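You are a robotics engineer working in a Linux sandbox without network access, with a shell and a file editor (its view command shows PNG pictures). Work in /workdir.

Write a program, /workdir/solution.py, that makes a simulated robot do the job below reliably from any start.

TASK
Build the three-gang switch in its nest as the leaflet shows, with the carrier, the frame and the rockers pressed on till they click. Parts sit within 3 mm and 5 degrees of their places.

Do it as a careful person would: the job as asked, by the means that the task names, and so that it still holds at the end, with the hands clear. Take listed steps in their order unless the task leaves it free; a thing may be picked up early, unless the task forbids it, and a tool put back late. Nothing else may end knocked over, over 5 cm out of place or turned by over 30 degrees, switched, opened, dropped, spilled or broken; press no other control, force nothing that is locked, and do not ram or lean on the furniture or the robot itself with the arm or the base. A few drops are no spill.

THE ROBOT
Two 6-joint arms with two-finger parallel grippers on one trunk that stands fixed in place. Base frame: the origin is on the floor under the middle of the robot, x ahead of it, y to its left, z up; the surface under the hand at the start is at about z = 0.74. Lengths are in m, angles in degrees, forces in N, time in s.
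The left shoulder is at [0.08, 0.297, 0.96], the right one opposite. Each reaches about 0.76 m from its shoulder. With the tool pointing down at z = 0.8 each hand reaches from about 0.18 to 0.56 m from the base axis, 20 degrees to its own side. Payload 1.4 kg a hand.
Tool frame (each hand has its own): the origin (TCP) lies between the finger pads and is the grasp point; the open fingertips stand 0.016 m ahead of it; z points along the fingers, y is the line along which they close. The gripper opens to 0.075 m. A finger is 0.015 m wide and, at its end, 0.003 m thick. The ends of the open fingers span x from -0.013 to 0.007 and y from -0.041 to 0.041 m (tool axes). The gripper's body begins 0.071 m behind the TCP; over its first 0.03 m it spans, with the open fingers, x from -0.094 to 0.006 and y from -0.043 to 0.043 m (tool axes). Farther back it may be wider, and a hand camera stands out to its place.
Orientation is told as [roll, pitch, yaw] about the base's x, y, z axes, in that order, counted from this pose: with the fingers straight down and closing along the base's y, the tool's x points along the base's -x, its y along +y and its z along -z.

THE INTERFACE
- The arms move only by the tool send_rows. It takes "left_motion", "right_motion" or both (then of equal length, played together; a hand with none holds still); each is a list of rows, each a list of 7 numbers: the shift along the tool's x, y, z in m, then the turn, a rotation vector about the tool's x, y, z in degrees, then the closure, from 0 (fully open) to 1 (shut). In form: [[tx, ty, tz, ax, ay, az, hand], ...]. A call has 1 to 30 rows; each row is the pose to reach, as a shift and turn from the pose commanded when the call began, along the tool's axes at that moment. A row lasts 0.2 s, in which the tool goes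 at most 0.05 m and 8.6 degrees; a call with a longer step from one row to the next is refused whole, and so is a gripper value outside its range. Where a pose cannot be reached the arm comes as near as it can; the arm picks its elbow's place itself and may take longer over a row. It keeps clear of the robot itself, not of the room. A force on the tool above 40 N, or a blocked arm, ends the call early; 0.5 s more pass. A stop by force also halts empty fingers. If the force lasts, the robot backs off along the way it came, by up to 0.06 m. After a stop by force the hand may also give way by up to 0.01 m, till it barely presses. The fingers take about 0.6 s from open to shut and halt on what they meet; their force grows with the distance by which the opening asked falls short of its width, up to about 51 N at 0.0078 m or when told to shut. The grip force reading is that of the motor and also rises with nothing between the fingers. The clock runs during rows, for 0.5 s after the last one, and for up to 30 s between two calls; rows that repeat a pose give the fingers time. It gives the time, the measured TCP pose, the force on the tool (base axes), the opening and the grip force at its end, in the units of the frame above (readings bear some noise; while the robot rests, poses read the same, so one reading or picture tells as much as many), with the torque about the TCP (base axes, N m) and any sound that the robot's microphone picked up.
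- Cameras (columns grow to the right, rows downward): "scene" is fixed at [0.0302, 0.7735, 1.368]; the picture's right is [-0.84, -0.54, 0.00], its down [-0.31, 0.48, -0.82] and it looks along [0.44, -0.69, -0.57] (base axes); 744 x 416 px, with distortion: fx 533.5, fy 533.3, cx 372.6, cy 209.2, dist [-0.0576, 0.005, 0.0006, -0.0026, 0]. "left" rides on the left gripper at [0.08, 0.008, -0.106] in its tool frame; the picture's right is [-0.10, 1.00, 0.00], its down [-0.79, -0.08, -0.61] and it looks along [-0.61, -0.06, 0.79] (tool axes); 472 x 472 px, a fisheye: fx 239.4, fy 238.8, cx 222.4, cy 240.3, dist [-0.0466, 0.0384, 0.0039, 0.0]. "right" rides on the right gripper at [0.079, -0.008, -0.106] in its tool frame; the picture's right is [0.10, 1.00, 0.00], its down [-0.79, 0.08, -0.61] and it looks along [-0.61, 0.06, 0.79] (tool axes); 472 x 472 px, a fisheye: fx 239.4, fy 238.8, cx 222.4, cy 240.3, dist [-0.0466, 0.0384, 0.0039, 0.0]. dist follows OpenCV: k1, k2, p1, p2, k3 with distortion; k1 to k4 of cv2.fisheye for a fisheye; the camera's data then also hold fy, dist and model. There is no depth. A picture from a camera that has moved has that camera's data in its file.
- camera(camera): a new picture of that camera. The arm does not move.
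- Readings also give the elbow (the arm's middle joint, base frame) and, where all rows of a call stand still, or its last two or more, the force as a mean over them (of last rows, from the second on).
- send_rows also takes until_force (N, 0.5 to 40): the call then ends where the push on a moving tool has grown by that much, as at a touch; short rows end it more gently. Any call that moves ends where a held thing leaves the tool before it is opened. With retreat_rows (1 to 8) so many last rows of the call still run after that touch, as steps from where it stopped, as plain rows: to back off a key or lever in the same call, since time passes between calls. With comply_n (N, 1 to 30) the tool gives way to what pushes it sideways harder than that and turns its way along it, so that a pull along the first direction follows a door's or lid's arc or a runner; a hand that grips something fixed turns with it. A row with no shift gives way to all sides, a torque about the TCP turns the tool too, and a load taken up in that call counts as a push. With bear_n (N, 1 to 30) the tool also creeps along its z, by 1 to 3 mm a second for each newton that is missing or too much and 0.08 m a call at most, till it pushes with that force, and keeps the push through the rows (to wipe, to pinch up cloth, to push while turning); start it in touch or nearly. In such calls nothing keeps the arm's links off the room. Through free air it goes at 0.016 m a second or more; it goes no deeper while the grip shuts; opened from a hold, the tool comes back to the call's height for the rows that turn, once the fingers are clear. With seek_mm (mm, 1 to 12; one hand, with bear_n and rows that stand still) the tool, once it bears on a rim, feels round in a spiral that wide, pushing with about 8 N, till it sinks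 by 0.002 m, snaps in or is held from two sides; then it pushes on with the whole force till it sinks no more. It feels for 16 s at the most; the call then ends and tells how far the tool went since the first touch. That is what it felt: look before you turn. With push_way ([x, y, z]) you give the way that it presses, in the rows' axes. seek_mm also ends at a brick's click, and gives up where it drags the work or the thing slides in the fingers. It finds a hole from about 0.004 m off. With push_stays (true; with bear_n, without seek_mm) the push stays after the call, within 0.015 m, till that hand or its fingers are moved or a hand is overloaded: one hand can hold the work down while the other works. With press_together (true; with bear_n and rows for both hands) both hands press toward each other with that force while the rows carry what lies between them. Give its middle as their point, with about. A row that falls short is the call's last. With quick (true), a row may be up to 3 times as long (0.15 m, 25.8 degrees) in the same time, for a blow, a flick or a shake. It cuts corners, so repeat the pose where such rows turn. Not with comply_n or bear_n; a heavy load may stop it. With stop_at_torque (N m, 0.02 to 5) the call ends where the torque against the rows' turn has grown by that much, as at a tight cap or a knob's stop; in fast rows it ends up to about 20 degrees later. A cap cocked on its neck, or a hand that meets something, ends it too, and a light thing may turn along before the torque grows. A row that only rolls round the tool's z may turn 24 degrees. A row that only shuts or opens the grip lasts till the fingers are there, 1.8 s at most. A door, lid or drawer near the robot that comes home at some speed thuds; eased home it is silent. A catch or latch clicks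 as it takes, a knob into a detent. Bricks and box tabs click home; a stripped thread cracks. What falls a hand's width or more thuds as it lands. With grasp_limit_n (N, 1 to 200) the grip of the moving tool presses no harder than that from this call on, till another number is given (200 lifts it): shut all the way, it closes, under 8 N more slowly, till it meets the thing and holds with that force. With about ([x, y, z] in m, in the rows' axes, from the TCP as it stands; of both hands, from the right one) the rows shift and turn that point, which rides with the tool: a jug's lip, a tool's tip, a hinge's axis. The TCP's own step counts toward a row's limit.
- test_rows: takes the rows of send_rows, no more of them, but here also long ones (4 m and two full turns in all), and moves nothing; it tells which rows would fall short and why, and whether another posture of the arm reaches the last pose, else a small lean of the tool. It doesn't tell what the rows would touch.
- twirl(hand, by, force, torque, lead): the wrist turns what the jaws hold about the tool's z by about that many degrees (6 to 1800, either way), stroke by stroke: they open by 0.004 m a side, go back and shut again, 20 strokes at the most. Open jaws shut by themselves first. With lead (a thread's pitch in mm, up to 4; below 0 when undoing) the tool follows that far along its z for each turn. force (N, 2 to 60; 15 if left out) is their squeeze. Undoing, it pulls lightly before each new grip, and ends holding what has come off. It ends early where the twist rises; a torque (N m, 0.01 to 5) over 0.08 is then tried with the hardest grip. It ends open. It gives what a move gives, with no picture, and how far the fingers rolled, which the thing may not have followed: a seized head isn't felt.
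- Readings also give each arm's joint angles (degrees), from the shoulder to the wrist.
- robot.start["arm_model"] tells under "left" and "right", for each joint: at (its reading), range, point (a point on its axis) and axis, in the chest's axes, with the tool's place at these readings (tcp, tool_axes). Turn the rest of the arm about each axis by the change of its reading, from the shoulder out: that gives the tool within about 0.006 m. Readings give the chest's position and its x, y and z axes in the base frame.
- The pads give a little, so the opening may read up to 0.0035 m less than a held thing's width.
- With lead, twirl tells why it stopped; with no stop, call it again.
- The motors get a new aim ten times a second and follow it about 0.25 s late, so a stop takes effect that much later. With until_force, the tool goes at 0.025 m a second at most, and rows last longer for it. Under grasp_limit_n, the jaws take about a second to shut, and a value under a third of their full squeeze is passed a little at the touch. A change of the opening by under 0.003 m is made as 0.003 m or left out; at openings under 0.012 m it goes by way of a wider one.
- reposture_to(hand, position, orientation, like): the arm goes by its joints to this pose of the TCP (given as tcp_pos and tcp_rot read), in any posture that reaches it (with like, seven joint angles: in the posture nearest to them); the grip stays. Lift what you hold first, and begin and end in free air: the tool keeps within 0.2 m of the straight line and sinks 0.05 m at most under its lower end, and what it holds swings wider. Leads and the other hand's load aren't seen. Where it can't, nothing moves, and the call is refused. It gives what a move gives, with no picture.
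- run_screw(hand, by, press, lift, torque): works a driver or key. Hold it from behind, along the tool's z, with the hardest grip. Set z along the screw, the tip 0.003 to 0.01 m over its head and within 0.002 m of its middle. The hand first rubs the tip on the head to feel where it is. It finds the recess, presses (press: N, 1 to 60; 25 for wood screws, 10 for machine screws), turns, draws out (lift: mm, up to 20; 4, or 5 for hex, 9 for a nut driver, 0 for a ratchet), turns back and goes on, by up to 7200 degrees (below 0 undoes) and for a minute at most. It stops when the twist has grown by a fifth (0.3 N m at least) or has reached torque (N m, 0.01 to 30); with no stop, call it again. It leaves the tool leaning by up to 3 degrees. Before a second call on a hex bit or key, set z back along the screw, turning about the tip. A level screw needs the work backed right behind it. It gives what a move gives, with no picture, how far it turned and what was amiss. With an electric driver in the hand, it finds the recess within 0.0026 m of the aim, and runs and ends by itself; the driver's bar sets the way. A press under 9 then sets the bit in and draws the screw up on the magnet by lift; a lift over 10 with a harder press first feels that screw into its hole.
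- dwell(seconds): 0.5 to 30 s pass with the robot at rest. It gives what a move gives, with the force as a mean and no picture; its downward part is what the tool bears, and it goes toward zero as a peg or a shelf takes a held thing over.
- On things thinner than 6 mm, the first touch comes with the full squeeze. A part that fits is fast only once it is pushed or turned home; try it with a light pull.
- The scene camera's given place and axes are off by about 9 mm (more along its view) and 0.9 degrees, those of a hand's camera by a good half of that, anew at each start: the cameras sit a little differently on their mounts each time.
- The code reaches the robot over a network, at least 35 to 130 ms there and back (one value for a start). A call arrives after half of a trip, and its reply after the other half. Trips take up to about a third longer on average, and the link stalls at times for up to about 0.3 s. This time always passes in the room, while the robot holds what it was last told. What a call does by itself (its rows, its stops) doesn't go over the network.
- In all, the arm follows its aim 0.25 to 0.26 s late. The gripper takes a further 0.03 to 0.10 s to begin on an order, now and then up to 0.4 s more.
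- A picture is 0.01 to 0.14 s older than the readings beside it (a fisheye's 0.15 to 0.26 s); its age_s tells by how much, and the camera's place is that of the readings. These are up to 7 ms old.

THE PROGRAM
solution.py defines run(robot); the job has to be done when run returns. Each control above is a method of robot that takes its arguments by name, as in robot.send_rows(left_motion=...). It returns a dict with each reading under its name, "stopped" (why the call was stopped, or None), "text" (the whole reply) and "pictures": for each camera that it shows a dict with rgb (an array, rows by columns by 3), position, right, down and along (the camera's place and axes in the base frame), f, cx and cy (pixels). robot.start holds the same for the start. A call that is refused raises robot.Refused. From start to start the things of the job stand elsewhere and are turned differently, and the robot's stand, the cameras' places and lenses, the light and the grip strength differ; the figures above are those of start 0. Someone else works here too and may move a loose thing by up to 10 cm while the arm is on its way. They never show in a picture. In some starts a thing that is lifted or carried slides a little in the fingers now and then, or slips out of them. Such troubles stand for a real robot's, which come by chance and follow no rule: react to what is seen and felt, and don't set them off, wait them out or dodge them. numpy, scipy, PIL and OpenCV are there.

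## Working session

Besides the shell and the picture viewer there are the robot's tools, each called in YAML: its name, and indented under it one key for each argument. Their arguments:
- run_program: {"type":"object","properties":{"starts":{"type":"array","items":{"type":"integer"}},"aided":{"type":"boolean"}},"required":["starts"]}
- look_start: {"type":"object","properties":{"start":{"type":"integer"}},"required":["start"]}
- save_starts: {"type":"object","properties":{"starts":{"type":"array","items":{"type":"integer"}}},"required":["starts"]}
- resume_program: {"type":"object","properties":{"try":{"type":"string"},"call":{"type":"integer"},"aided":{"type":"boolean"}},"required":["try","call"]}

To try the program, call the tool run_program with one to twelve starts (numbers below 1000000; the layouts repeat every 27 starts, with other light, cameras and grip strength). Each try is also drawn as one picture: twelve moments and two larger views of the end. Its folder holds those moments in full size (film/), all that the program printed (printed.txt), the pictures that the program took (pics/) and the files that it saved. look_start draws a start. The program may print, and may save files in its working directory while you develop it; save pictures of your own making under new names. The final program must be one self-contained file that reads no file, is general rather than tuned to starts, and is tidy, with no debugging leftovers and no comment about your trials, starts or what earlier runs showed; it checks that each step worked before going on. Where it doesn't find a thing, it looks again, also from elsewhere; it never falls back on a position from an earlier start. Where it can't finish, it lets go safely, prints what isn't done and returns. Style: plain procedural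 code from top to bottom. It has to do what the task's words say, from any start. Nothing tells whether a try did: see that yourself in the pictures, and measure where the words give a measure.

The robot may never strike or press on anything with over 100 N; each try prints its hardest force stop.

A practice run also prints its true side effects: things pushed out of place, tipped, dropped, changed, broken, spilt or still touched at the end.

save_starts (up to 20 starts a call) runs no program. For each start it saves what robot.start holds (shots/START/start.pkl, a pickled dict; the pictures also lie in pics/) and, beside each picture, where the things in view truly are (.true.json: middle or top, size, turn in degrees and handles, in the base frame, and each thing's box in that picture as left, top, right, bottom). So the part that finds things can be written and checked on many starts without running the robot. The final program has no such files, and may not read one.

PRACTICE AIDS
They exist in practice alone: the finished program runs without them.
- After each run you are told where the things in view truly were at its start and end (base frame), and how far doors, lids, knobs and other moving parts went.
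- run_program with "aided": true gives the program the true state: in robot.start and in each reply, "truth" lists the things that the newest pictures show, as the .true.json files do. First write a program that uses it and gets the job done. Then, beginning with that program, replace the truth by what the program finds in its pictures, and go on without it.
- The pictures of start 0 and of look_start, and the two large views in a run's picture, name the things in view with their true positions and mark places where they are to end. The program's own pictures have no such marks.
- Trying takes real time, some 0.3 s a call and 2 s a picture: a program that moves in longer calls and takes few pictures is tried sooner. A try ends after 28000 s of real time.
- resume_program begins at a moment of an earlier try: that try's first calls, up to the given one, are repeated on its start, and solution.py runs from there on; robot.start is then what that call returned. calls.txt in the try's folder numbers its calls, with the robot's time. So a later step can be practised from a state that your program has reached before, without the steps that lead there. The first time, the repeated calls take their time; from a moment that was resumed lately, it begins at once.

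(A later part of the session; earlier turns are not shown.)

```bash
cd /workdir; ls; wc -l lib*.py; cat full_dev.py; cat dv.py; cat ed.py
```

```text
__pycache__
an1.py
an2.py
an3.py
cam.py
dev.py
dimfit.pkl
dims.py
dims2.py
dims3.py
dimviews.pkl
dv.py
ed.py
edge.py
ex2.py
ex3.py
exp.py
fing.py
full_dev.py
head.py
kin.py
kinba.py
lay.py
lib0.py
lib1.py
lib2.py
lib3.py
lib3_old.py
lib4.py
lib4_old.py
lib5.py
mont.py
nest27.pkl
nestba.py
o1.txt
o2.txt
pics
runs
sh.py
shots
show.py
solution.py
start0
sv56.pkl
sv57.pkl
sv58.pkl
sv61.pkl
sv64.pkl
sv65.pkl
sv68.pkl
sv72.pkl
sv74.pkl
sv77.pkl
t1.py
t10.py
t11.py
t12.py
t13.py
t14.py
t15.py
t16.py
t17.py
t18.py
t19.py
t2.py
t20.py
t21.py
t22.py
t3.py
t4.py
t5.py
t6.py
t7.py
t8.py
t9.py
v
  533 lib0.py
  210 lib1.py
  345 lib2.py
  276 lib3.py
   52 lib3_old.py
  338 lib4.py
  216 lib4_old.py
   92 lib5.py
 2062 total
import sys;sys.path.insert(0,'/workdir')
import dv,lib5
def run(robot):
  try:
    dv.QUIET[0]=True
    lib5.run(dv.begin(robot))
  finally: dv.dump()
"""development harness: call counting, picture log, notes, checkpoints"""
import builtins,pickle,sys,copy,numpy as np
import lib0
from lib0 import S,untwist
TRUTH=[None];LOG=[];CHECK={};N=[0];QUIET=[False];NOTES=[]
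def r1(v,k=1): return np.round(np.asarray(v,float),k).tolist()
def tw(T):
    v=untwist(T);return '[%.1f %.1f %.1f|%.1f %.1f %.1f]'%(*(v[3:]*1000),*np.degrees(v[:3]))
def note(*a,**k):
    s=' '.join(str(x) for x in a)
    if LOG: LOG[-1].update(k);LOG[-1].setdefault('notes',[]).append(s)
    if s:
        NOTES.append('%d/%d %s'%(N[0],len(LOG)-1,s))
        if not QUIET[0]: print(' ',len(LOG)-1,s)
def sound(): return ' '.join(l for l in S.reply['text'].split('\n') if 'sound' in l.lower() or 'hear' in l.lower() or 'click' in l.lower())+(' STOP '+str(S.reply['stopped']) if S.reply['stopped'] else '')
def force_of(h): return r1(S.reply[h+'_ft_force'],0)
def show_plan(p):
    import lib3 as L
    if not np.isfinite(p.cost): return 'NONE'
    G=L.grips_of(p.part.kind).poses[p.grip]
    return '%.1f %s sk%d way %.0f tilt %.0f tip %s %s'%(p.cost,p.hand[0],p.skew,L.yaw_of(G@L.pose(L.DOWN)),L.tilt_of(G),r1(L.apply(G,L.TIP)*1000),'' if p.place is None else '-> %s %.0f up %.1f'%(r1(p.place[:2,3],2),L.yaw_of(p.place),p.place[2,2]))
for f in(note,tw,r1,sound,force_of,show_plan): setattr(builtins,f.__name__,f)
class Counted:
    def __init__(s,robot): s.r=robot;s.start=robot.start;s.Refused=robot.Refused
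    def __getattr__(s,name):
        def call(**k):
            out=getattr(s.r,name)(**k);N[0]+=1
            if name=='camera': TRUTH[0]=out.get('truth')
            if name=='send_rows':
                x=[l for l in out['text'].split('\n') if any(w in l.lower() for w in('sound','hear','click','short','reach','stopped','left the','slip'))]
                if x: note('REPLY',' '.join(x)[:260])
            return out
        return call
_prepare=lib0.prepare
def logged(pic,hand,gap):
    p=_prepare(pic,hand,gap);f=sys._getframe(2)
    LOG.append(dict({a:b for a,b in p.items() if a not in('dx','dy')},truth=TRUTH[0],tag=f.f_code.co_name,built=list(S.built),call=N[0]));return p
def state():
    d={k:v for k,v in vars(S).items() if k not in('robot','survey','places','room')}
    d['reply']={k:v for k,v in S.reply.items() if k!='pictures'};return copy.deepcopy(d)
def checkpoint(name):
    CHECK[name]=(N[0],state());NOTES.append('== %s call %d t %.0f'%(name,N[0],S.reply['time_s']))
    if not QUIET[0]: print(NOTES[-1])
builtins.checkpoint=checkpoint
def begin(robot):
    lib0.prepare=logged;return Counted(robot)
def resume(robot,d,name=None):
    D=pickle.load(open(f'/workdir/runs/{d}/log.pkl','rb'));S.robot=begin(robot)
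    if name is None:
        vars(S).update(dict(loose=[],built=[],fixtures=[],failed=[],droop=dict(left=np.zeros(6),right=np.zeros(6)),held=None,working=None,clicks=0,upset=set(),rests=dict(left=30,right=30)),**D['state']);S.reply=D.get('reply') or D['start'];N[0]=70
    else: N[0],st=D['check'][name];vars(S).update(st)
    if 'room' in D: S.places,S.room=D['room']
def dump():
    pickle.dump(dict(log=LOG,state=state(),check=CHECK,room=(getattr(S,'places',None),getattr(S,'room',None))),open('log.pkl','wb'));open('notes.txt','w').write('\n'.join(NOTES)+'\n')
def load(d):
    import glob
    D=pickle.load(open(glob.glob(f'/workdir/runs/{d}*/log.pkl')[0],'rb'));vars(S).update(dict(loose=[],built=[],fixtures=[],failed=[],droop=dict(left=np.zeros(6),right=np.zeros(6)),held=None,working=None,clicks=0,upset=set(),rests=dict(left=30,right=30)),**D['state']);load.D=D
    if 'room' in D: S.places,S.room=D['room']
    return D['log']
def prep(l): return dict(_prepare(l,l['hand'],l['gap']))
def bgr(p): return np.ascontiguousarray(p['rgb'][...,::-1])
import re
def sub(f,a,b):
    s=open(f).read();assert s.count(a)==1,(f,s.count(a),a);open(f,'w').write(s.replace(a,b))
def fn(f,name,new):
    """replace a whole top-level function (new may hold several, or be empty)"""
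    s=open(f).read();m=re.search(r'(^@[^\n]*\n)?^def %s\(.*?(?=^\S|\Z)'%name,s,re.S|re.M);assert m,(f,name)
    tail=m.group(0)[len(m.group(0).rstrip('\n')):]
    open(f,'w').write(s[:m.start()]+(new.strip('\n')+tail if new else '')+s[m.end():])
```

```bash
cd /workdir; cat lib0.py lib1.py
```

```text
import functools
import itertools
from types import SimpleNamespace

import cv2
import numpy as np
from numpy.linalg import inv, norm
from scipy.optimize import least_squares
from scipy.spatial.transform import Rotation

MM = 0.001
TABLE = 0.74
HANDS = ("left", "right")
SIDE = {"left": 1, "right": -1}
DOWN = np.diag([-1.0, 1.0, -1.0])
OPEN = 0.075

# What the program has found out so far; run() fills it.
S = SimpleNamespace()


# ---------------------------------------------------------------- poses

def pose(rot=np.eye(3), at=(0, 0, 0)):
    T = np.eye(4)
    T[:3, :3], T[:3, 3] = rot, at
    return T


def shift(x=0.0, y=0.0, z=0.0):
    return pose(at=(x, y, z))


def turn(axis, degrees):
    c, s = np.cos(np.radians(degrees)), np.sin(np.radians(degrees))
    i, j = {"x": (1, 2), "y": (2, 0), "z": (0, 1)}[axis]
    T = np.eye(4)
    T[i, i], T[i, j], T[j, i], T[j, j] = c, -s, s, c
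    return T


def twist(v):
    """The pose for a rotation vector (radians) followed by a shift."""
    return pose(cv2.Rodrigues(np.array(v[:3], float))[0], v[3:6])


def untwist(T):
    return np.r_[Rotation.from_matrix(T[:3, :3]).as_rotvec(), T[:3, 3]]


def apply(T, points):
    return np.asarray(points) @ T[:3, :3].T + T[:3, 3]


def angle(A, B):
    return np.degrees(np.arccos(np.clip((np.trace(A[:3, :3].T @ B[:3, :3]) - 1) / 2, -1, 1)))


def blend(A, B, share):
    return A @ twist(untwist(inv(A) @ B) * share)


def aimed(at, heading=0.0, tilt=0.0):
    """A tool pose whose fingers lean out by tilt towards heading."""
    return shift(*at) @ turn("z", heading) @ turn("y", -tilt) @ pose(DOWN)


def yaw_of(T):
    return np.degrees(np.arctan2(T[1, 0], T[0, 0]))


# ---------------------------------------------------------------- the arms

UPPER_ARM, FOREARM, ELBOW_BEND = 0.264, 0.2522, np.radians(13.76)
WRIST, HAND_LENGTH, HAND_OFFSET, SHOULDER_OFFSET = 0.074, 0.1665, 0.0437, 0.02
JOINT_LOW = np.radians([-140, -80, 10, -86, 6, -115])
JOINT_HIGH = np.radians([165, 114, 170, 86, 174, 115])
STICKING = np.radians([0.35, 0.85, 0.8, 0.5, 0.35, 0.45])
ROCKING = STICKING * [1, 1, -1, 1, -1, 1]


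def arm_base(hand):
    return np.array([0.06, 0.3 * SIDE[hand], 0.96])


def forward(hand, q):
    side, up = SIDE[hand], np.array([0, 0, 1.0])
    out = np.array([np.cos(q[0]), -side * np.sin(q[0]), 0])
    across = np.array([-out[1], out[0], 0])
    slope, pitch = q[1] + q[2] - ELBOW_BEND, np.pi - q[1] - q[2] - q[3]
    down, ahead = out * np.sin(pitch) - up * np.cos(pitch), out * np.cos(pitch) + up * np.sin(pitch)
    wrist = (arm_base(hand) + WRIST * down
             + out * (SHOULDER_OFFSET + UPPER_ARM * np.sin(q[1]) + FOREARM * np.sin(slope))
             + up * (UPPER_ARM * np.cos(q[1]) + FOREARM * np.cos(slope)))
    z = down * np.sin(q[4]) - side * across * np.cos(q[4])
    beside = across * np.sin(q[4]) + side * down * np.cos(q[4])
    x = -ahead * np.cos(q[5]) - side * beside * np.sin(q[5])
    y = beside * np.cos(q[5]) - side * ahead * np.sin(q[5])
    return pose(np.column_stack([x, y, z]), wrist + HAND_OFFSET * x + HAND_LENGTH * z)


def inverse(hand, T):
    """Joint angles for one or many tool poses, and the length the arm has to spare."""
    side = SIDE[hand]
    x, y, z = T[..., :3, 0], T[..., :3, 1], T[..., :3, 2]
    wrist = T[..., :3, 3] - HAND_OFFSET * x - HAND_LENGTH * z - arm_base(hand)
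    swing = np.arctan2(wrist[..., 1], wrist[..., 0])
    c, s = np.cos(swing), np.sin(swing)
    pitch = np.arctan2(z[..., 0] * c + z[..., 1] * s, -z[..., 2])
    lean = np.arcsin(np.clip(z[..., 1] * c - z[..., 0] * s, -1, 1))
    far = np.hypot(wrist[..., 0], wrist[..., 1]) - SHOULDER_OFFSET - WRIST * np.sin(pitch)
    high = wrist[..., 2] + WRIST * np.cos(pitch)
    span = np.hypot(far, high)
    bend = np.arccos(np.clip((span ** 2 - UPPER_ARM ** 2 - FOREARM ** 2) / (2 * UPPER_ARM * FOREARM), -1, 1))
    shoulder = np.arctan2(far, high) - np.arctan2(FOREARM * np.sin(bend), UPPER_ARM + FOREARM * np.cos(bend))
    ahead = np.stack([c * np.cos(pitch), s * np.cos(pitch), np.sin(pitch)], -1)
    roll = np.arctan2((y * ahead).sum(-1), -(x * ahead).sum(-1))
    elbow = bend + ELBOW_BEND
    q = [-side * swing, shoulder, elbow, np.pi - pitch - shoulder - elbow, np.pi / 2 + side * lean, -side * roll]
    return np.stack(q, -1), UPPER_ARM + FOREARM - span


def reachable(hand, T, spare=0.006):
    q, left_over = inverse(hand, T)
    return (left_over > spare) & (q > JOINT_LOW).all(-1) & (q < JOINT_HIGH).all(-1)


def weight_levers(q):
    """How hard gravity pulls on each joint, in shares of its pull on the stretched arm."""
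    pitch = np.pi - q[1] - q[2] - q[3]
    hand = np.sin(pitch) * (0.4 + 0.6 * np.sin(q[4]))
    forearm = 0.8 * np.sin(q[1] + q[2] - ELBOW_BEND) + 0.2 * hand
    return np.array([0, 0.55 * np.sin(q[1]) + 0.45 * forearm, forearm, hand, -np.cos(pitch) * np.cos(q[4]), 0])


def true_pose(hand, q, errors=None):
    """Where the tool really is when the motors read q: offsets, sag and the tool's seat."""
    e = S.errors[hand] if errors is None else errors
    return forward(hand, q + e[:6] + e[6:12] * weight_levers(q)) @ twist(e[12:18])


def motor_pose(hand, T):
    """The pose that the motors read when the tool really is at T."""
    e = S.errors[hand]
    real = inverse(hand, T @ inv(twist(e[12:18])))[0]
    q = real - e[:6]
    return forward(hand, q - e[6:12] * weight_levers(q))


def reading(hand, reply=None):
    reply = reply or S.reply
    rot = Rotation.from_euler("xyz", reply[hand + "_tcp_rot"], degrees=True).as_matrix()
    return pose(rot @ DOWN, reply[hand + "_tcp_pos"])


def where(hand):
    return true_pose(hand, inverse(hand, reading(hand))[0])


def width(hand):
    return S.reply[hand + "_width"]


def between(A, B, step=0.035, degrees=7.0):
    count = int(np.ceil(max(norm((B - A)[:3, 3]) / step, angle(A, B) / degrees, 1)))
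    return [blend(A, B, (k + 1) / count) for k in range(count)]


def play(hand, poses, gap=None, **options):
    """Send motor poses as rows. Returns False if the call ended early or fell short."""
    if gap is not None:
        S.gap[hand] = gap
    closure = float(np.clip(1 - S.gap[hand] / OPEN, 0, 1))
    poses = [T for A, B in zip([S.command[hand]] + poses, poses) for T in between(A, B, 0.046, 8.4)]
    for first in range(0, len(poses), 30):
        batch, back = poses[first:first + 30], inv(S.command[hand])
        steps = [untwist(back @ T) for T in batch]
        rows = [[*map(float, v[3:]), *map(float, np.degrees(v[:3])), closure] for v in steps]
        S.reply = S.robot.send_rows(**{hand + "_motion": rows}, **options)
        S.command[hand] = batch[-1]
        S.clicks += "snap" in S.reply["text"] or "click" in S.reply["text"]
        if S.reply["stopped"] or "out of reach" in S.reply["text"]:
            S.command[hand], S.rests[hand] = reading(hand), 0
            return False
    return True


def easing(hand, T, rows=16):
    """Rows that rock the joints to and fro about T, ever less, which frees them of their friction."""
    q = inverse(hand, T)[0] - S.droop[hand]
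    return [forward(hand, q + ROCKING * strength * (-1) ** k)
            for k, strength in enumerate(np.r_[np.linspace(1.9, 0.4, rows), 0])]


def come_to_rest(hand, poses, gap=None):
    """Go through motor poses and ease the joints at the last."""
    return play(hand, poses + easing(hand, poses[-1]), gap)


def swing(hand, A, B):
    """Motor poses from A to B with all joints turning evenly."""
    qa, qb = inverse(hand, A)[0], inverse(hand, B)[0]
    count = int(np.ceil(np.degrees(np.abs(qb - qa).max()) / 6)) + 1
    poses = [A]
    for k in range(count):
        poses += between(poses[-1], forward(hand, qa + (qb - qa) * (k + 1) / count), 0.045, 8.2)
    return poses[1:]


def move(hand, T, gap=None):
    """Slowly and straight to the true pose T."""
    return come_to_rest(hand, between(S.command[hand], motor_pose(hand, T), 0.008), gap)


def settle(hand, T, within, gap, narrow):
    """Come to rest at the true pose T, as nearly as friction allows; within counts along the room's axes.

    Moving fingers may shake a joint loose, so they go from gap to narrow before the pose is judged.
    """
    for attempt in range(5):
        if not (move(hand, T, gap) and (narrow == gap or play(hand, [S.command[hand]], narrow))):
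            return False
        if norm((where(hand) - T)[:3, 3] / within) < 1 + 0.25 * attempt:
            break
    return True


# ---------------------------------------------------------------- pictures

def project(pic, points):
    """Pixels of points given in the fisheye camera's frame."""
    k, off = pic["dist"], np.hypot(points[..., 0], points[..., 1]) + 1e-12
    t = np.arctan2(off, points[..., 2])
    t2 = t * t
    scale = t * (1 + t2 * (k[0] + t2 * (k[1] + t2 * (k[2] + t2 * k[3])))) / off
    return np.stack([pic["cx"] + pic["f"] * scale * points[..., 0],
                     pic["cy"] + pic["fy"] * scale * points[..., 1]], -1)


def rays(pic, pixels):
    k = pic["dist"]
    x, y = (pixels[..., 0] - pic["cx"]) / pic["f"], (pixels[..., 1] - pic["cy"]) / pic["fy"]
    off = np.hypot(x, y) + 1e-12
    grid = np.linspace(0, 1.6, 800)
    t = np.interp(off, grid * (1 + k[0] * grid ** 2 + k[1] * grid ** 4 + k[2] * grid ** 6 + k[3] * grid ** 8), grid)
    return np.stack([np.sin(t) * x / off, np.sin(t) * y / off, np.cos(t)], -1)


def given_pose(pic):
    u, _, v = np.linalg.svd(np.column_stack([pic["right"], pic["down"], pic["along"]]))
    return pose(u @ v, pic["position"])


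def camera_pose(pic):
    return true_pose(pic["hand"], pic["q"]) @ S.mount[pic["hand"]]


def prepare(pic, hand, gap):
    """Add to a picture the joint angles, the camera's true pose and the colour gradients."""
    pic = dict(pic, hand=hand, gap=gap)
    pic["q"] = inverse(hand, given_pose(pic) @ inv(S.given_mount[hand]))[0]
    pic["pose"] = camera_pose(pic)
    rgb = cv2.GaussianBlur(pic["rgb"].astype(np.float32), (0, 0), 0.6)
    tones = np.dstack([rgb.mean(2), 2 * (rgb[..., 0] - rgb[..., 1]), 1.5 * (rgb[..., 2] - rgb[..., 1])])
    pic["dx"], pic["dy"] = cv2.Scharr(tones, -1, 1, 0) / 32, cv2.Scharr(tones, -1, 0, 1) / 32
    return pic


def look(hand):
    return prepare(S.robot.camera(camera=hand)["pictures"][hand], hand, width(hand))


def in_view(pic, pixels, margin=4):
    size = np.array(pic["rgb"].shape[1::-1])
    return ((pixels > margin) & (pixels < size - 1 - margin)).all(-1) & (
        norm(pixels - [pic["cx"], pic["cy"]], axis=-1) < 1.02 * pic["f"] - margin)


def lookup(image, pixels):
    at = np.clip(np.rint(pixels).astype(int), 0, np.array(image.shape[1::-1]) - 1)
    return image[at[..., 1], at[..., 0]]


# ---------------------------------------------------------------- edge models

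def rectangle(x, y, z, length, depth, inside=0):
    """Four edges; inside is +1 where the inside is brighter, -1 where darker, 0 if either."""
    corners = [(x + a * length / 2, y + b * depth / 2, z) for a, b in ((-1, -1), (1, -1), (1, 1), (-1, 1))]
    return [(corners[k], corners[(k + 1) % 4], inside) for k in range(4)]


def circle(x, y, z, radius, inside=0):
    corners = [(x + 1.05 * radius * np.cos(a), y + 1.05 * radius * np.sin(a), z) for a in np.arange(10) * np.pi / 5]
    return [(corners[k], corners[(k + 1) % 10], inside) for k in range(10)]


def box_edges(x, y, low, high, length, depth):
    top, foot = rectangle(x, y, high, length, depth), rectangle(x, y, low, length, depth)
    return top + foot + [(a[0], b[0], 0) for a, b in zip(top, foot)]


def spans(boxes):
    """Lowest and highest corners of boxes given in mm as (x, y, low, high, length, depth)."""
    return np.array([[(x - length / 2, y - depth / 2, low), (x + length / 2, y + depth / 2, high)]
                     for x, y, low, high, length, depth in boxes], float).reshape(-1, 2, 3) * MM


def edge_model(edges, boxes=(), step=1.5):
    """Points along edges, and the boxes that may hide them; from mm."""
    points, ways, signs = [np.zeros((0, 3))], [np.zeros((0, 3))], []
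    for a, b, sign in edges:
        a, b = np.array(a, float), np.array(b, float)
        length = norm(b - a)
        count = max(1, round((length - 2) / step))
        share = 0.5 + ((np.arange(count) + 0.5) / count - 0.5) * max(length - 2, 0) / length
        points.append(a + share[:, None] * (b - a))
        ways.append(np.tile((b - a) / length, (count, 1)))
        signs += [sign] * count
    return SimpleNamespace(points=np.vstack(points) * MM, ways=np.vstack(ways), signs=np.array(signs, int),
                           faces=np.zeros((len(signs), 2, 3)), bevels=np.zeros(len(signs)), boxes=spans(boxes))


def picked(model, which):
    return SimpleNamespace(**{name: value if name == "boxes" else value[which] for name, value in vars(model).items()})


def joined(models):
    return SimpleNamespace(**{name: np.concatenate([getattr(m, name) for m in models]) for name in vars(models[0])})


def inside(points, boxes, margin=0.0):
    return ((points[..., None, :] > boxes[:, 0] - margin) & (points[..., None, :] < boxes[:, 1] + margin)).all(-1).any(-1)


def solid(layers, marks=(), step=1.2):
    """The edge model of a body made of layers, each some boxes and the bevel of their outer edges."""
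    body, models = spans([box for boxes, _ in layers for box in boxes]), [edge_model(marks, (), step)]
    for boxes, bevel in layers:
        for box in boxes:
            model = edge_model(box_edges(*box), [box], step)
            across = np.sign(model.points - model.boxes[0].mean(0))[:, None] * np.eye(3)
            model.faces = across[np.abs(model.ways) < 0.5].reshape(-1, 2, 3)
            filled = [inside(model.points + 1e-4 * (a * model.faces[:, 0] + b * model.faces[:, 1]), body)
                      for a, b in ((1, 1), (1, -1), (-1, 1))]
            outer = (np.abs(model.points) > np.abs(spans(boxes)).max((0, 1)) - 1e-6)[:, :2].any(1)
            model.bevels = bevel * MM * outer
            end = np.abs((model.points - model.boxes[0].mean(0)) * model.ways).sum(1) + model.bevels
            whole = end < np.abs((model.boxes[0, 1] - model.boxes[0, 0]) * model.ways).sum(1) / 2
            models.append(picked(model, ~np.any(filled, axis=0) & whole))
    return joined(models)


def outline(model, eye):
    """Where the edges show from this eye, bevels allowed for, and how sharp they look."""
    facing = np.einsum("nij,nj->ni", model.faces, eye - model.points)
    crease = (facing > 0).all(1)
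    first = np.where(crease, 0.5, (facing[:, 0] > 0) == (facing.sum(1) > 0))[:, None]
    cut = first * model.faces[:, 0] + (1 - first) * model.faces[:, 1]
    sharp = np.where(crease, 0.5 / (1 + (model.bevels / (0.6 * MM)) ** 2), 1.0)
    return model.points - cut * model.bevels[:, None], sharp


def hidden(points, eye, boxes):
    """Which points the boxes hide from the eye."""
    way = (eye - points + 1e-10)[:, None]
    a, b = (boxes[:, 0] + 2e-5 - points[:, None]) / way, (boxes[:, 1] - 2e-5 - points[:, None]) / way
    return (np.maximum(np.minimum(a, b).max(2), 0) < np.minimum(np.maximum(a, b).min(2), 1)).any(1)
< truncated lines 368-429 >
... 4
    if covered is not None:
        slope[covered] = 0
    pad = 2 * pixels_off + 1
    slope = np.pad(slope, ((pad, pad), (pad, pad), (0, 0)))
    seen = ~hidden(model.points, inv(T)[:3, 3], model.boxes)
    seen &= np.cumsum(seen) % max(1, seen.sum() // 200) == 0
    best = (-np.inf, T, np.zeros(2))
    for yaw, scale in itertools.product(yaws, scales):
        tried = T @ turn("z", yaw)
        tried[:3, 3] *= scale
        pixels, normals = edge_pixels(pic, tried, model.points[seen], model.ways[seen])
        corners = np.clip(np.rint(pixels).astype(int) + pad - pixels_off, 0, np.array(slope.shape[1::-1]) - pad)
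        votes = np.zeros((pad, pad), np.float32)
        for (u, v), normal, sign in zip(corners, normals.astype(np.float32), model.signs[seen]):
            vote = slope[v:v + pad, u:u + pad] @ normal
            votes += vote * sign if sign else 0.6 * np.abs(vote)
        if votes.max() > best[0]:
            best = (votes.max(), tried, np.array(np.unravel_index(votes.argmax(), votes.shape))[::-1] - pixels_off)
    _, T, off = best
    middle = project(pic, T[:3, 3])
    return twist(np.r_[np.cross(rays(pic, middle), rays(pic, middle + off)), 0, 0, 0]) @ T


# ---------------------------------------------------------------- the fingers

def finger_model(gap):
    """The fingers' outline as their own camera sees it, in the tool's frame."""
    edges = []
    for side in (-1, 1):
        for a, b in (((6.8, 2.6, 15), (6.8, 5.6, -2)), ((7, 6.3, -9), (7, 16.1, -33)),
                     ((-11, -0.1, 14), (-41.6, 1.55, -22)), ((7, -0.3, 16), (7, 2.7, 16))):
            edges.append((*[(x, side * (gap / MM / 2 + y), z) for x, y, z in (a, b)], 0))
    model = edge_model(edges, step=1.5)
    return picked(model, np.repeat(np.arange(len(model.points)), np.where(model.points[:, 2] > 15.9 * MM, 4, 1)))


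def fill(mask, pic, T, corners, value=1):
    """Paint the outline of a convex body with these corners."""
    pairs = np.array(list(itertools.combinations(range(len(corners)), 2)))
    share = np.linspace(0, 1, 5)[:, None, None]
    points = (corners[pairs[:, 0]] * share + corners[pairs[:, 1]] * (1 - share)).reshape(-1, 3)
    outline = cv2.convexHull(np.rint(project(pic, apply(T, points)) * 8).astype(np.int32))
    cv2.fillConvexPoly(mask, outline, value, cv2.LINE_8, 3)


def finger_pieces(gap):
    """Each finger as convex pieces, in the tool's frame."""
    levels = [(16, -6.5, 0, 2.5), (-6, -25, 0, 6.3), (-45, -60, 0, 22), (-62, -94, 0, 24)]
    return [np.array([(x, side * (gap / MM / 2 + y), z) for z, back, inner, outer in pair
                      for x, y in ((7, inner), (7, outer), (back, inner), (back, inner + 2.5))]) * MM
            for side in (-1, 1) for pair in zip(levels, levels[1:])]


def hand_mask(pic, margin=2):
    """The pixels that the hand itself covers."""
    mask, T = np.zeros(pic["rgb"].shape[:2], np.uint8), inv(S.mount[pic["hand"]])
    for piece in finger_pieces(pic["gap"]):
        fill(mask, pic, T, piece)
    mask[int(project(pic, apply(T, [0.007, 0, -0.05]))[1]):] = 1
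    return cv2.dilate(mask, np.ones((2 * margin + 1,) * 2, np.uint8)) > 0


# ---------------------------------------------------------------- the nest
# Its frame: origin in the middle of the housing's top, x along it towards the lamp, y towards the bar.

PITCH = 30
FIXTURE_EDGES = [edge for a in (-1, 1) for edge in rectangle(a * 57.5, 0, -6.6, 9.5, 29.6, 1) + [
    edge for b in (-1, 1) for edge in rectangle(a * 34, b * 31.45, -6.6, 21.7, 9.7, 1)
    + circle(a * 66.8, b * 37.8, -13.3, 4.1, 1)]]
HOUSING_EDGES = (rectangle(0, 0, 0, 104, 52, 1) + rectangle(0, 17.95, 0, 72.3, 9.1, -1)
                 + rectangle(44.45, 0.25, 0, 8.4, 14.4, -1)
                 + [edge for x in (-PITCH, 0, PITCH) for edge in
                    rectangle(x, 0.4, 0, 12.4, 20.55, -1) + rectangle(x, -17.35, 0, 14.4, 10.1, -1)])
HOUSING_BOX = (0, 0, -14, 0, 104, 52)
EMPTY_NEST = edge_model(FIXTURE_EDGES + HOUSING_EDGES, [HOUSING_BOX], 2)


def start_up(robot):
    S.robot, S.reply = robot, robot.start
    S.command = {hand: reading(hand) for hand in HANDS}
    S.loose, S.built, S.fixtures, S.failed, S.held, S.working = [], [], [], [], None, None
    S.droop = {hand: np.zeros(6) for hand in HANDS}
    S.gap = {hand: OPEN for hand in HANDS}
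    S.rests = {hand: 30 for hand in HANDS}
    S.errors = {hand: np.zeros(18) for hand in HANDS}
    S.gains = {hand: np.ones(3, np.float32) for hand in HANDS}
    S.given_mount, S.mount, S.sightings, S.nest, S.clicks = {}, {}, [], None, 0
    for hand in HANDS:
        model = robot.start["arm_model"][hand]
        u, _, v = np.linalg.svd(np.array(model["tool_axes"]).T)
        tool = pose(u @ v, robot.start[hand + "_tcp_pos"])
        S.given_mount[hand] = S.mount[hand] = inv(tool) @ given_pose(robot.start["pictures"][hand])


def fit_mount(hand, pics):
    """Where the camera really sits on the hand, from the fingers' outline at several openings."""
    views = [(pic, np.eye(4), finger_model(pic["gap"]), None) for pic in pics]
    by_hue = [(dict(pic, dx=pic["dx"][..., [1, 1]], dy=pic["dy"][..., [1, 1]]), *rest) for pic, *rest in views]
    given, spread, best = inv(S.given_mount[hand]), (0.4, 0.4, 0.4, 10, 10, 10), (0, None)
    for along, (pic, _, model, _) in itertools.product(np.arange(-0.018, 0.013, 0.006), by_hue[::2]):
        T = pose(given[:3, :3], search_edges(pic, shift(z=along) @ given, model, 26)[:3, 3])
        best = max(best, fit_edges(by_hue, T, spread, (4, 3, 3, 2, 2, 1.5))[::-1], key=lambda found: found[0])
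    T, score = fit_edges(views, best[1], spread, (1.5, 1, 1, 0.7, 0.7))
    return score, inv(T)
from lib0 import *

CAMERA_BOX = apply(shift(80, 0, -106) @ turn("y", -37), list(itertools.product((-11, 11), (-14, -5, 5, 14), (-28, -17, -7, 3)))) * MM
HAND_CORNERS = np.vstack([CAMERA_BOX, np.array([(x, y, z) for x, z in ((7, 16), (-13, 16), (7, -71), (-97, -51))
                                                for y in (-43, 43)]) * MM])
SAFE = TABLE + 0.075


def lifted(T, level=SAFE):
    """The pose raised till all of the hand and its load is above the level."""
    points = HAND_CORNERS
    if S.held:
        points = np.vstack([points, apply(S.held.pose, S.held.corners)])
    return shift(z=max(0, level - apply(T, points)[:, 2].min())) @ T


def drawn_in(hand, T):
    """The pose, brought towards the arm's base till the arm reaches it."""
    way = (arm_base(hand) - T[:3, 3]) * [1, 1, 0]
    for back in np.arange(0, 0.2, 0.004):
        if inverse(hand, shift(*way / norm(way) * back) @ T)[1] > 0.004:
            break
    return shift(*way / norm(way) * back) @ T


def travel(hand, T, gap=None, level=SAFE, ease=False):
    """To the true pose T by way of the free room above the table."""
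    goal = motor_pose(hand, T)
    first, last = (drawn_in(hand, lifted(P, level)) for P in (S.command[hand], goal))
    poses = [S.command[hand]]
    for P in [first] + [drawn_in(hand, lifted(P, level)) for P in swing(hand, first, last)] + [goal]:
        poses += between(poses[-1], P, 0.045, 8.3)
    if not (come_to_rest(hand, poses[1:], gap) if ease else play(hand, poses[1:] + [goal] * 2, gap)):
        return False
    if ease and S.rests[hand] >= 4:
        S.droop[hand] += 0.15 * np.clip(inverse(hand, reading(hand))[0] - inverse(hand, goal)[0], -STICKING, STICKING)
    # A stop leaves the commanded pose unknown; the places where the arm comes to rest tell it anew.
    while S.rests[hand] < 4 and play(hand, easing(hand, goal)):
        S.rests[hand] += 1
        asked = forward(hand, inverse(hand, reading(hand))[0] - S.droop[hand])
        S.command[hand] = blend(S.command[hand], asked, 1 / S.rests[hand])
    return True


def park(hand, gap=None):
    return travel(hand, aimed((0.27, 0.45 * SIDE[hand], 0.93), 15 * SIDE[hand]), gap)


# ---------------------------------------------------------------- colours

MAT = np.array([57.0, 88.0, 76.0], np.float32)


def balanced(pic):
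    """The picture with its colours scaled so that the mat has its usual green."""
    if "balanced" not in pic:
        rgb = cv2.GaussianBlur(pic["rgb"].astype(np.float32), (0, 0), 0.8)
        some = cv2.blur(rgb, (5, 5))[::4, ::4].reshape(-1, 3)
        green = some[(some[:, 1] > 1.15 * some[:, 0] + 3) & (some[:, 1] > some[:, 2]) & (some[:, 2] > 0.5 * some[:, 1])]
        if len(green) > 200:
            S.gains[pic["hand"]] = MAT / np.median(green, axis=0)
        pic["balanced"] = rgb * S.gains[pic["hand"]]
    return pic["balanced"]


def chroma(rgb):
    """Redness, blueness and lightness."""
    r, g, b = np.moveaxis(np.log(rgb + 6), -1, 0)
    return r - g, b - g, g - np.log(MAT[1] + 6)


def from_above(pic, level, step=0.002):
    """The table as seen from above: colours, which of them are valid, and their places."""
    x, y = np.meshgrid(np.arange(0.2, 0.86, step), np.arange(-0.66, 0.66, step))
    places = np.dstack([x, y, np.full_like(x, level)])
    pixels = project(pic, apply(inv(pic["pose"]), places))
    valid = in_view(pic, pixels) & ~lookup(hand_mask(pic, 4), pixels)
    return cv2.remap(balanced(pic), pixels.astype(np.float32), None, cv2.INTER_LINEAR), valid, places


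# ---------------------------------------------------------------- finding the nest

NEST_TOP = TABLE + 0.024


def fit_nest(pic, guess, model=EMPTY_NEST, pixels_off=0, covered=None):
    """The nest's pose in the camera's frame, from a guess of it, and the share of its edges found."""
    covered = hand_mask(pic) if covered is None else covered
    if pixels_off:
        wide = pixels_off > 15
        guess = search_edges(pic, guess, model, pixels_off, (-9, -6, -3, 0, 3, 6, 9) if wide else (0,),
                             (0.94, 0.97, 1, 1.03, 1.06) if wide else (0.98, 1, 1.02), covered)
    return fit_edges([(pic, np.eye(4), model, covered)], guess, [2, 2, 2, 4, 4, 4])


def find_nest(pics):
    """The nest is the large blue-grey thing whose edges fit the model."""
    best = (0, np.eye(4))
    for pic in pics:
        rgb, valid, places = from_above(pic, NEST_TOP - 0.012)
        red, blue, _ = chroma(rgb)
        mask = cv2.morphologyEx((valid & (red > -0.25) & (red < 0.12) & (blue > -0.03)).astype(np.uint8),
                                cv2.MORPH_CLOSE, np.ones((5, 5)))
        count, labels, stats, _ = cv2.connectedComponentsWithStats(cv2.morphologyEx(mask, cv2.MORPH_OPEN, np.ones((9, 9))))
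        for k in np.nonzero((stats[:, 4] > 2000) & (stats[:, 4] < 6500))[0]:
            middle, sides, slant = cv2.minAreaRect((places[labels == k][:, :2] / MM).astype(np.float32))
            for flip in (0, 180):
                guess = shift(middle[0] * MM, middle[1] * MM, NEST_TOP) @ turn("z", slant + flip + 90 * (sides[1] > sides[0]))
                T, score = fit_nest(pic, inv(pic["pose"]) @ guess, pixels_off=20)
                best = max(best, (score, pic["pose"] @ T), key=lambda found: found[0])
    return best


# ---------------------------------------------------------------- calibrating the arms on the nest

ERROR_SPREAD = np.r_[np.radians([1.2, 1.5, 1.5, 1.5, 1.5, 3, 0.01, 0.6, 0.6, 0.5, 0.4, 0.01, 0.7, 0.7, 0.7]), 0.002, 0.002, 0.003]


def calibrate():
    """Fit the arms' errors and the nest's place to all sightings of the nest."""
    def unpack(v):
        return ({"left": v[:18] * ERROR_SPREAD, "right": v[18:36] * ERROR_SPREAD},
                shift(v[36] * 0.01, v[37] * 0.01, NEST_TOP) @ turn("z", v[38]))

    def misses(v):
        errors, nest = unpack(v)
        out = [v[:36]]
        for hand, q, seen in S.sightings:
            miss = untwist(inv(true_pose(hand, q, errors[hand]) @ S.mount[hand] @ seen) @ nest)
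            far = norm(seen[:3, 3]) / 0.2
            out += [miss[:3] / np.radians(0.15 + 0.15 * far ** 2), miss[3:] / ((0.5 + 0.3 * far ** 2) * MM)]
        return np.concatenate(out)

    v = np.r_[S.errors["left"] / ERROR_SPREAD, S.errors["right"] / ERROR_SPREAD, S.nest[:2, 3] * 100, yaw_of(S.nest)]
    S.errors, S.nest = unpack(least_squares(misses, v, loss="soft_l1", f_scale=2, max_nfev=15, ftol=1e-4).x)
    return misses(v)


def viewpoint(hand, target, heading, tilt, distance, off=22):
    """The tool pose whose camera sees the target at this distance, off degrees from the fingers' direction."""
    T = aimed((0, 0, 0), heading, tilt)
    sight = apply(T @ turn("y", -off), [0, 0, distance])
    return shift(*np.array(target) - sight - apply(T, S.mount[hand][:3, 3])) @ T


def sight_nest(pic, pixels_off):
    T, score = fit_nest(pic, inv(pic["pose"]) @ S.nest, pixels_off=pixels_off)
    if score > 0.6:
        S.sightings.append((pic["hand"], pic["q"], T))
    return score


def calibrate_arm(hand):
    """Look at the nest from many sides. Returns the pictures."""
    pics = []
    for heading, tilt, distance in [(0, 12, 0.27), (35, 30, 0.22), (0, 38, 0.21), (-35, 15, 0.2),
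                                    (-90, 42, 0.21), (-90, 25, 0.2), (-60, 30, 0.26), (0, 25, 0.19)]:
        T = viewpoint(hand, S.nest[:3, 3], heading * SIDE[hand], tilt, distance, 15)
        travel(hand, drawn_in(hand, lifted(T, TABLE + 0.06)), level=TABLE + 0.06)
        pics.append(look(hand))
        score = sight_nest(pics[-1], 30 if len(pics) < 3 else 10)
        note("nest %.2f" % score)
        if len(pics) < 3:
            calibrate()
    calibrate()
    return pics


def overview(hand, aside=0.0):
    """Pictures of this arm's half of the table."""
    pics = []
    for x, y, tilt in [(0.3, 0.4, 0), (0.44, 0.47, 15), (0.57, 0.48, 27), (0.6, 0.28, 27), (0.53, 0.08, 24),
                       (0.42, 0.12, 15), (0.29, 0.15, 0)]:
        travel(hand, drawn_in(hand, aimed((x - abs(aside), y * SIDE[hand] + aside, 0.92), 0, tilt)), OPEN)
        pics.append(look(hand))
    return pics


def calibrate_camera(hand):
    for aside in (0, -0.08, 0.06):
        pics = []
        for gap in (0.075, 0.045, 0.015):
            travel(hand, aimed((0.3 - abs(aside), (0.42 + aside) * SIDE[hand], 0.88), 0, -20), gap)
            play(hand, [S.command[hand]] * 2)
            pics.append(look(hand))
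        score, S.mount[hand] = fit_mount(hand, pics)
        note("mount %.2f" % score, tw(inv(S.given_mount[hand]) @ S.mount[hand]))
        if score > 0.65:
            return


def get_ready():
    """Find the nest and learn the errors of the cameras and arms. Returns pictures of the whole table."""
    pics = []
    for hand in HANDS:
        park(hand)
    for hand in HANDS:
        calibrate_camera(hand)
        for aside in (0, -0.05, 0.05):
            pics += overview(hand, aside)
            if S.nest is None:
                score, T = find_nest(pics[-7:])
                S.nest = shift(*T[:2, 3], NEST_TOP) @ turn("z", yaw_of(T)) if score > 0.55 else None
            if S.nest is not None:
                break
        else:
            return []
        pics += calibrate_arm(hand)
        park(hand)
    return [dict(pic, pose=camera_pose(pic)) for pic in pics]
```

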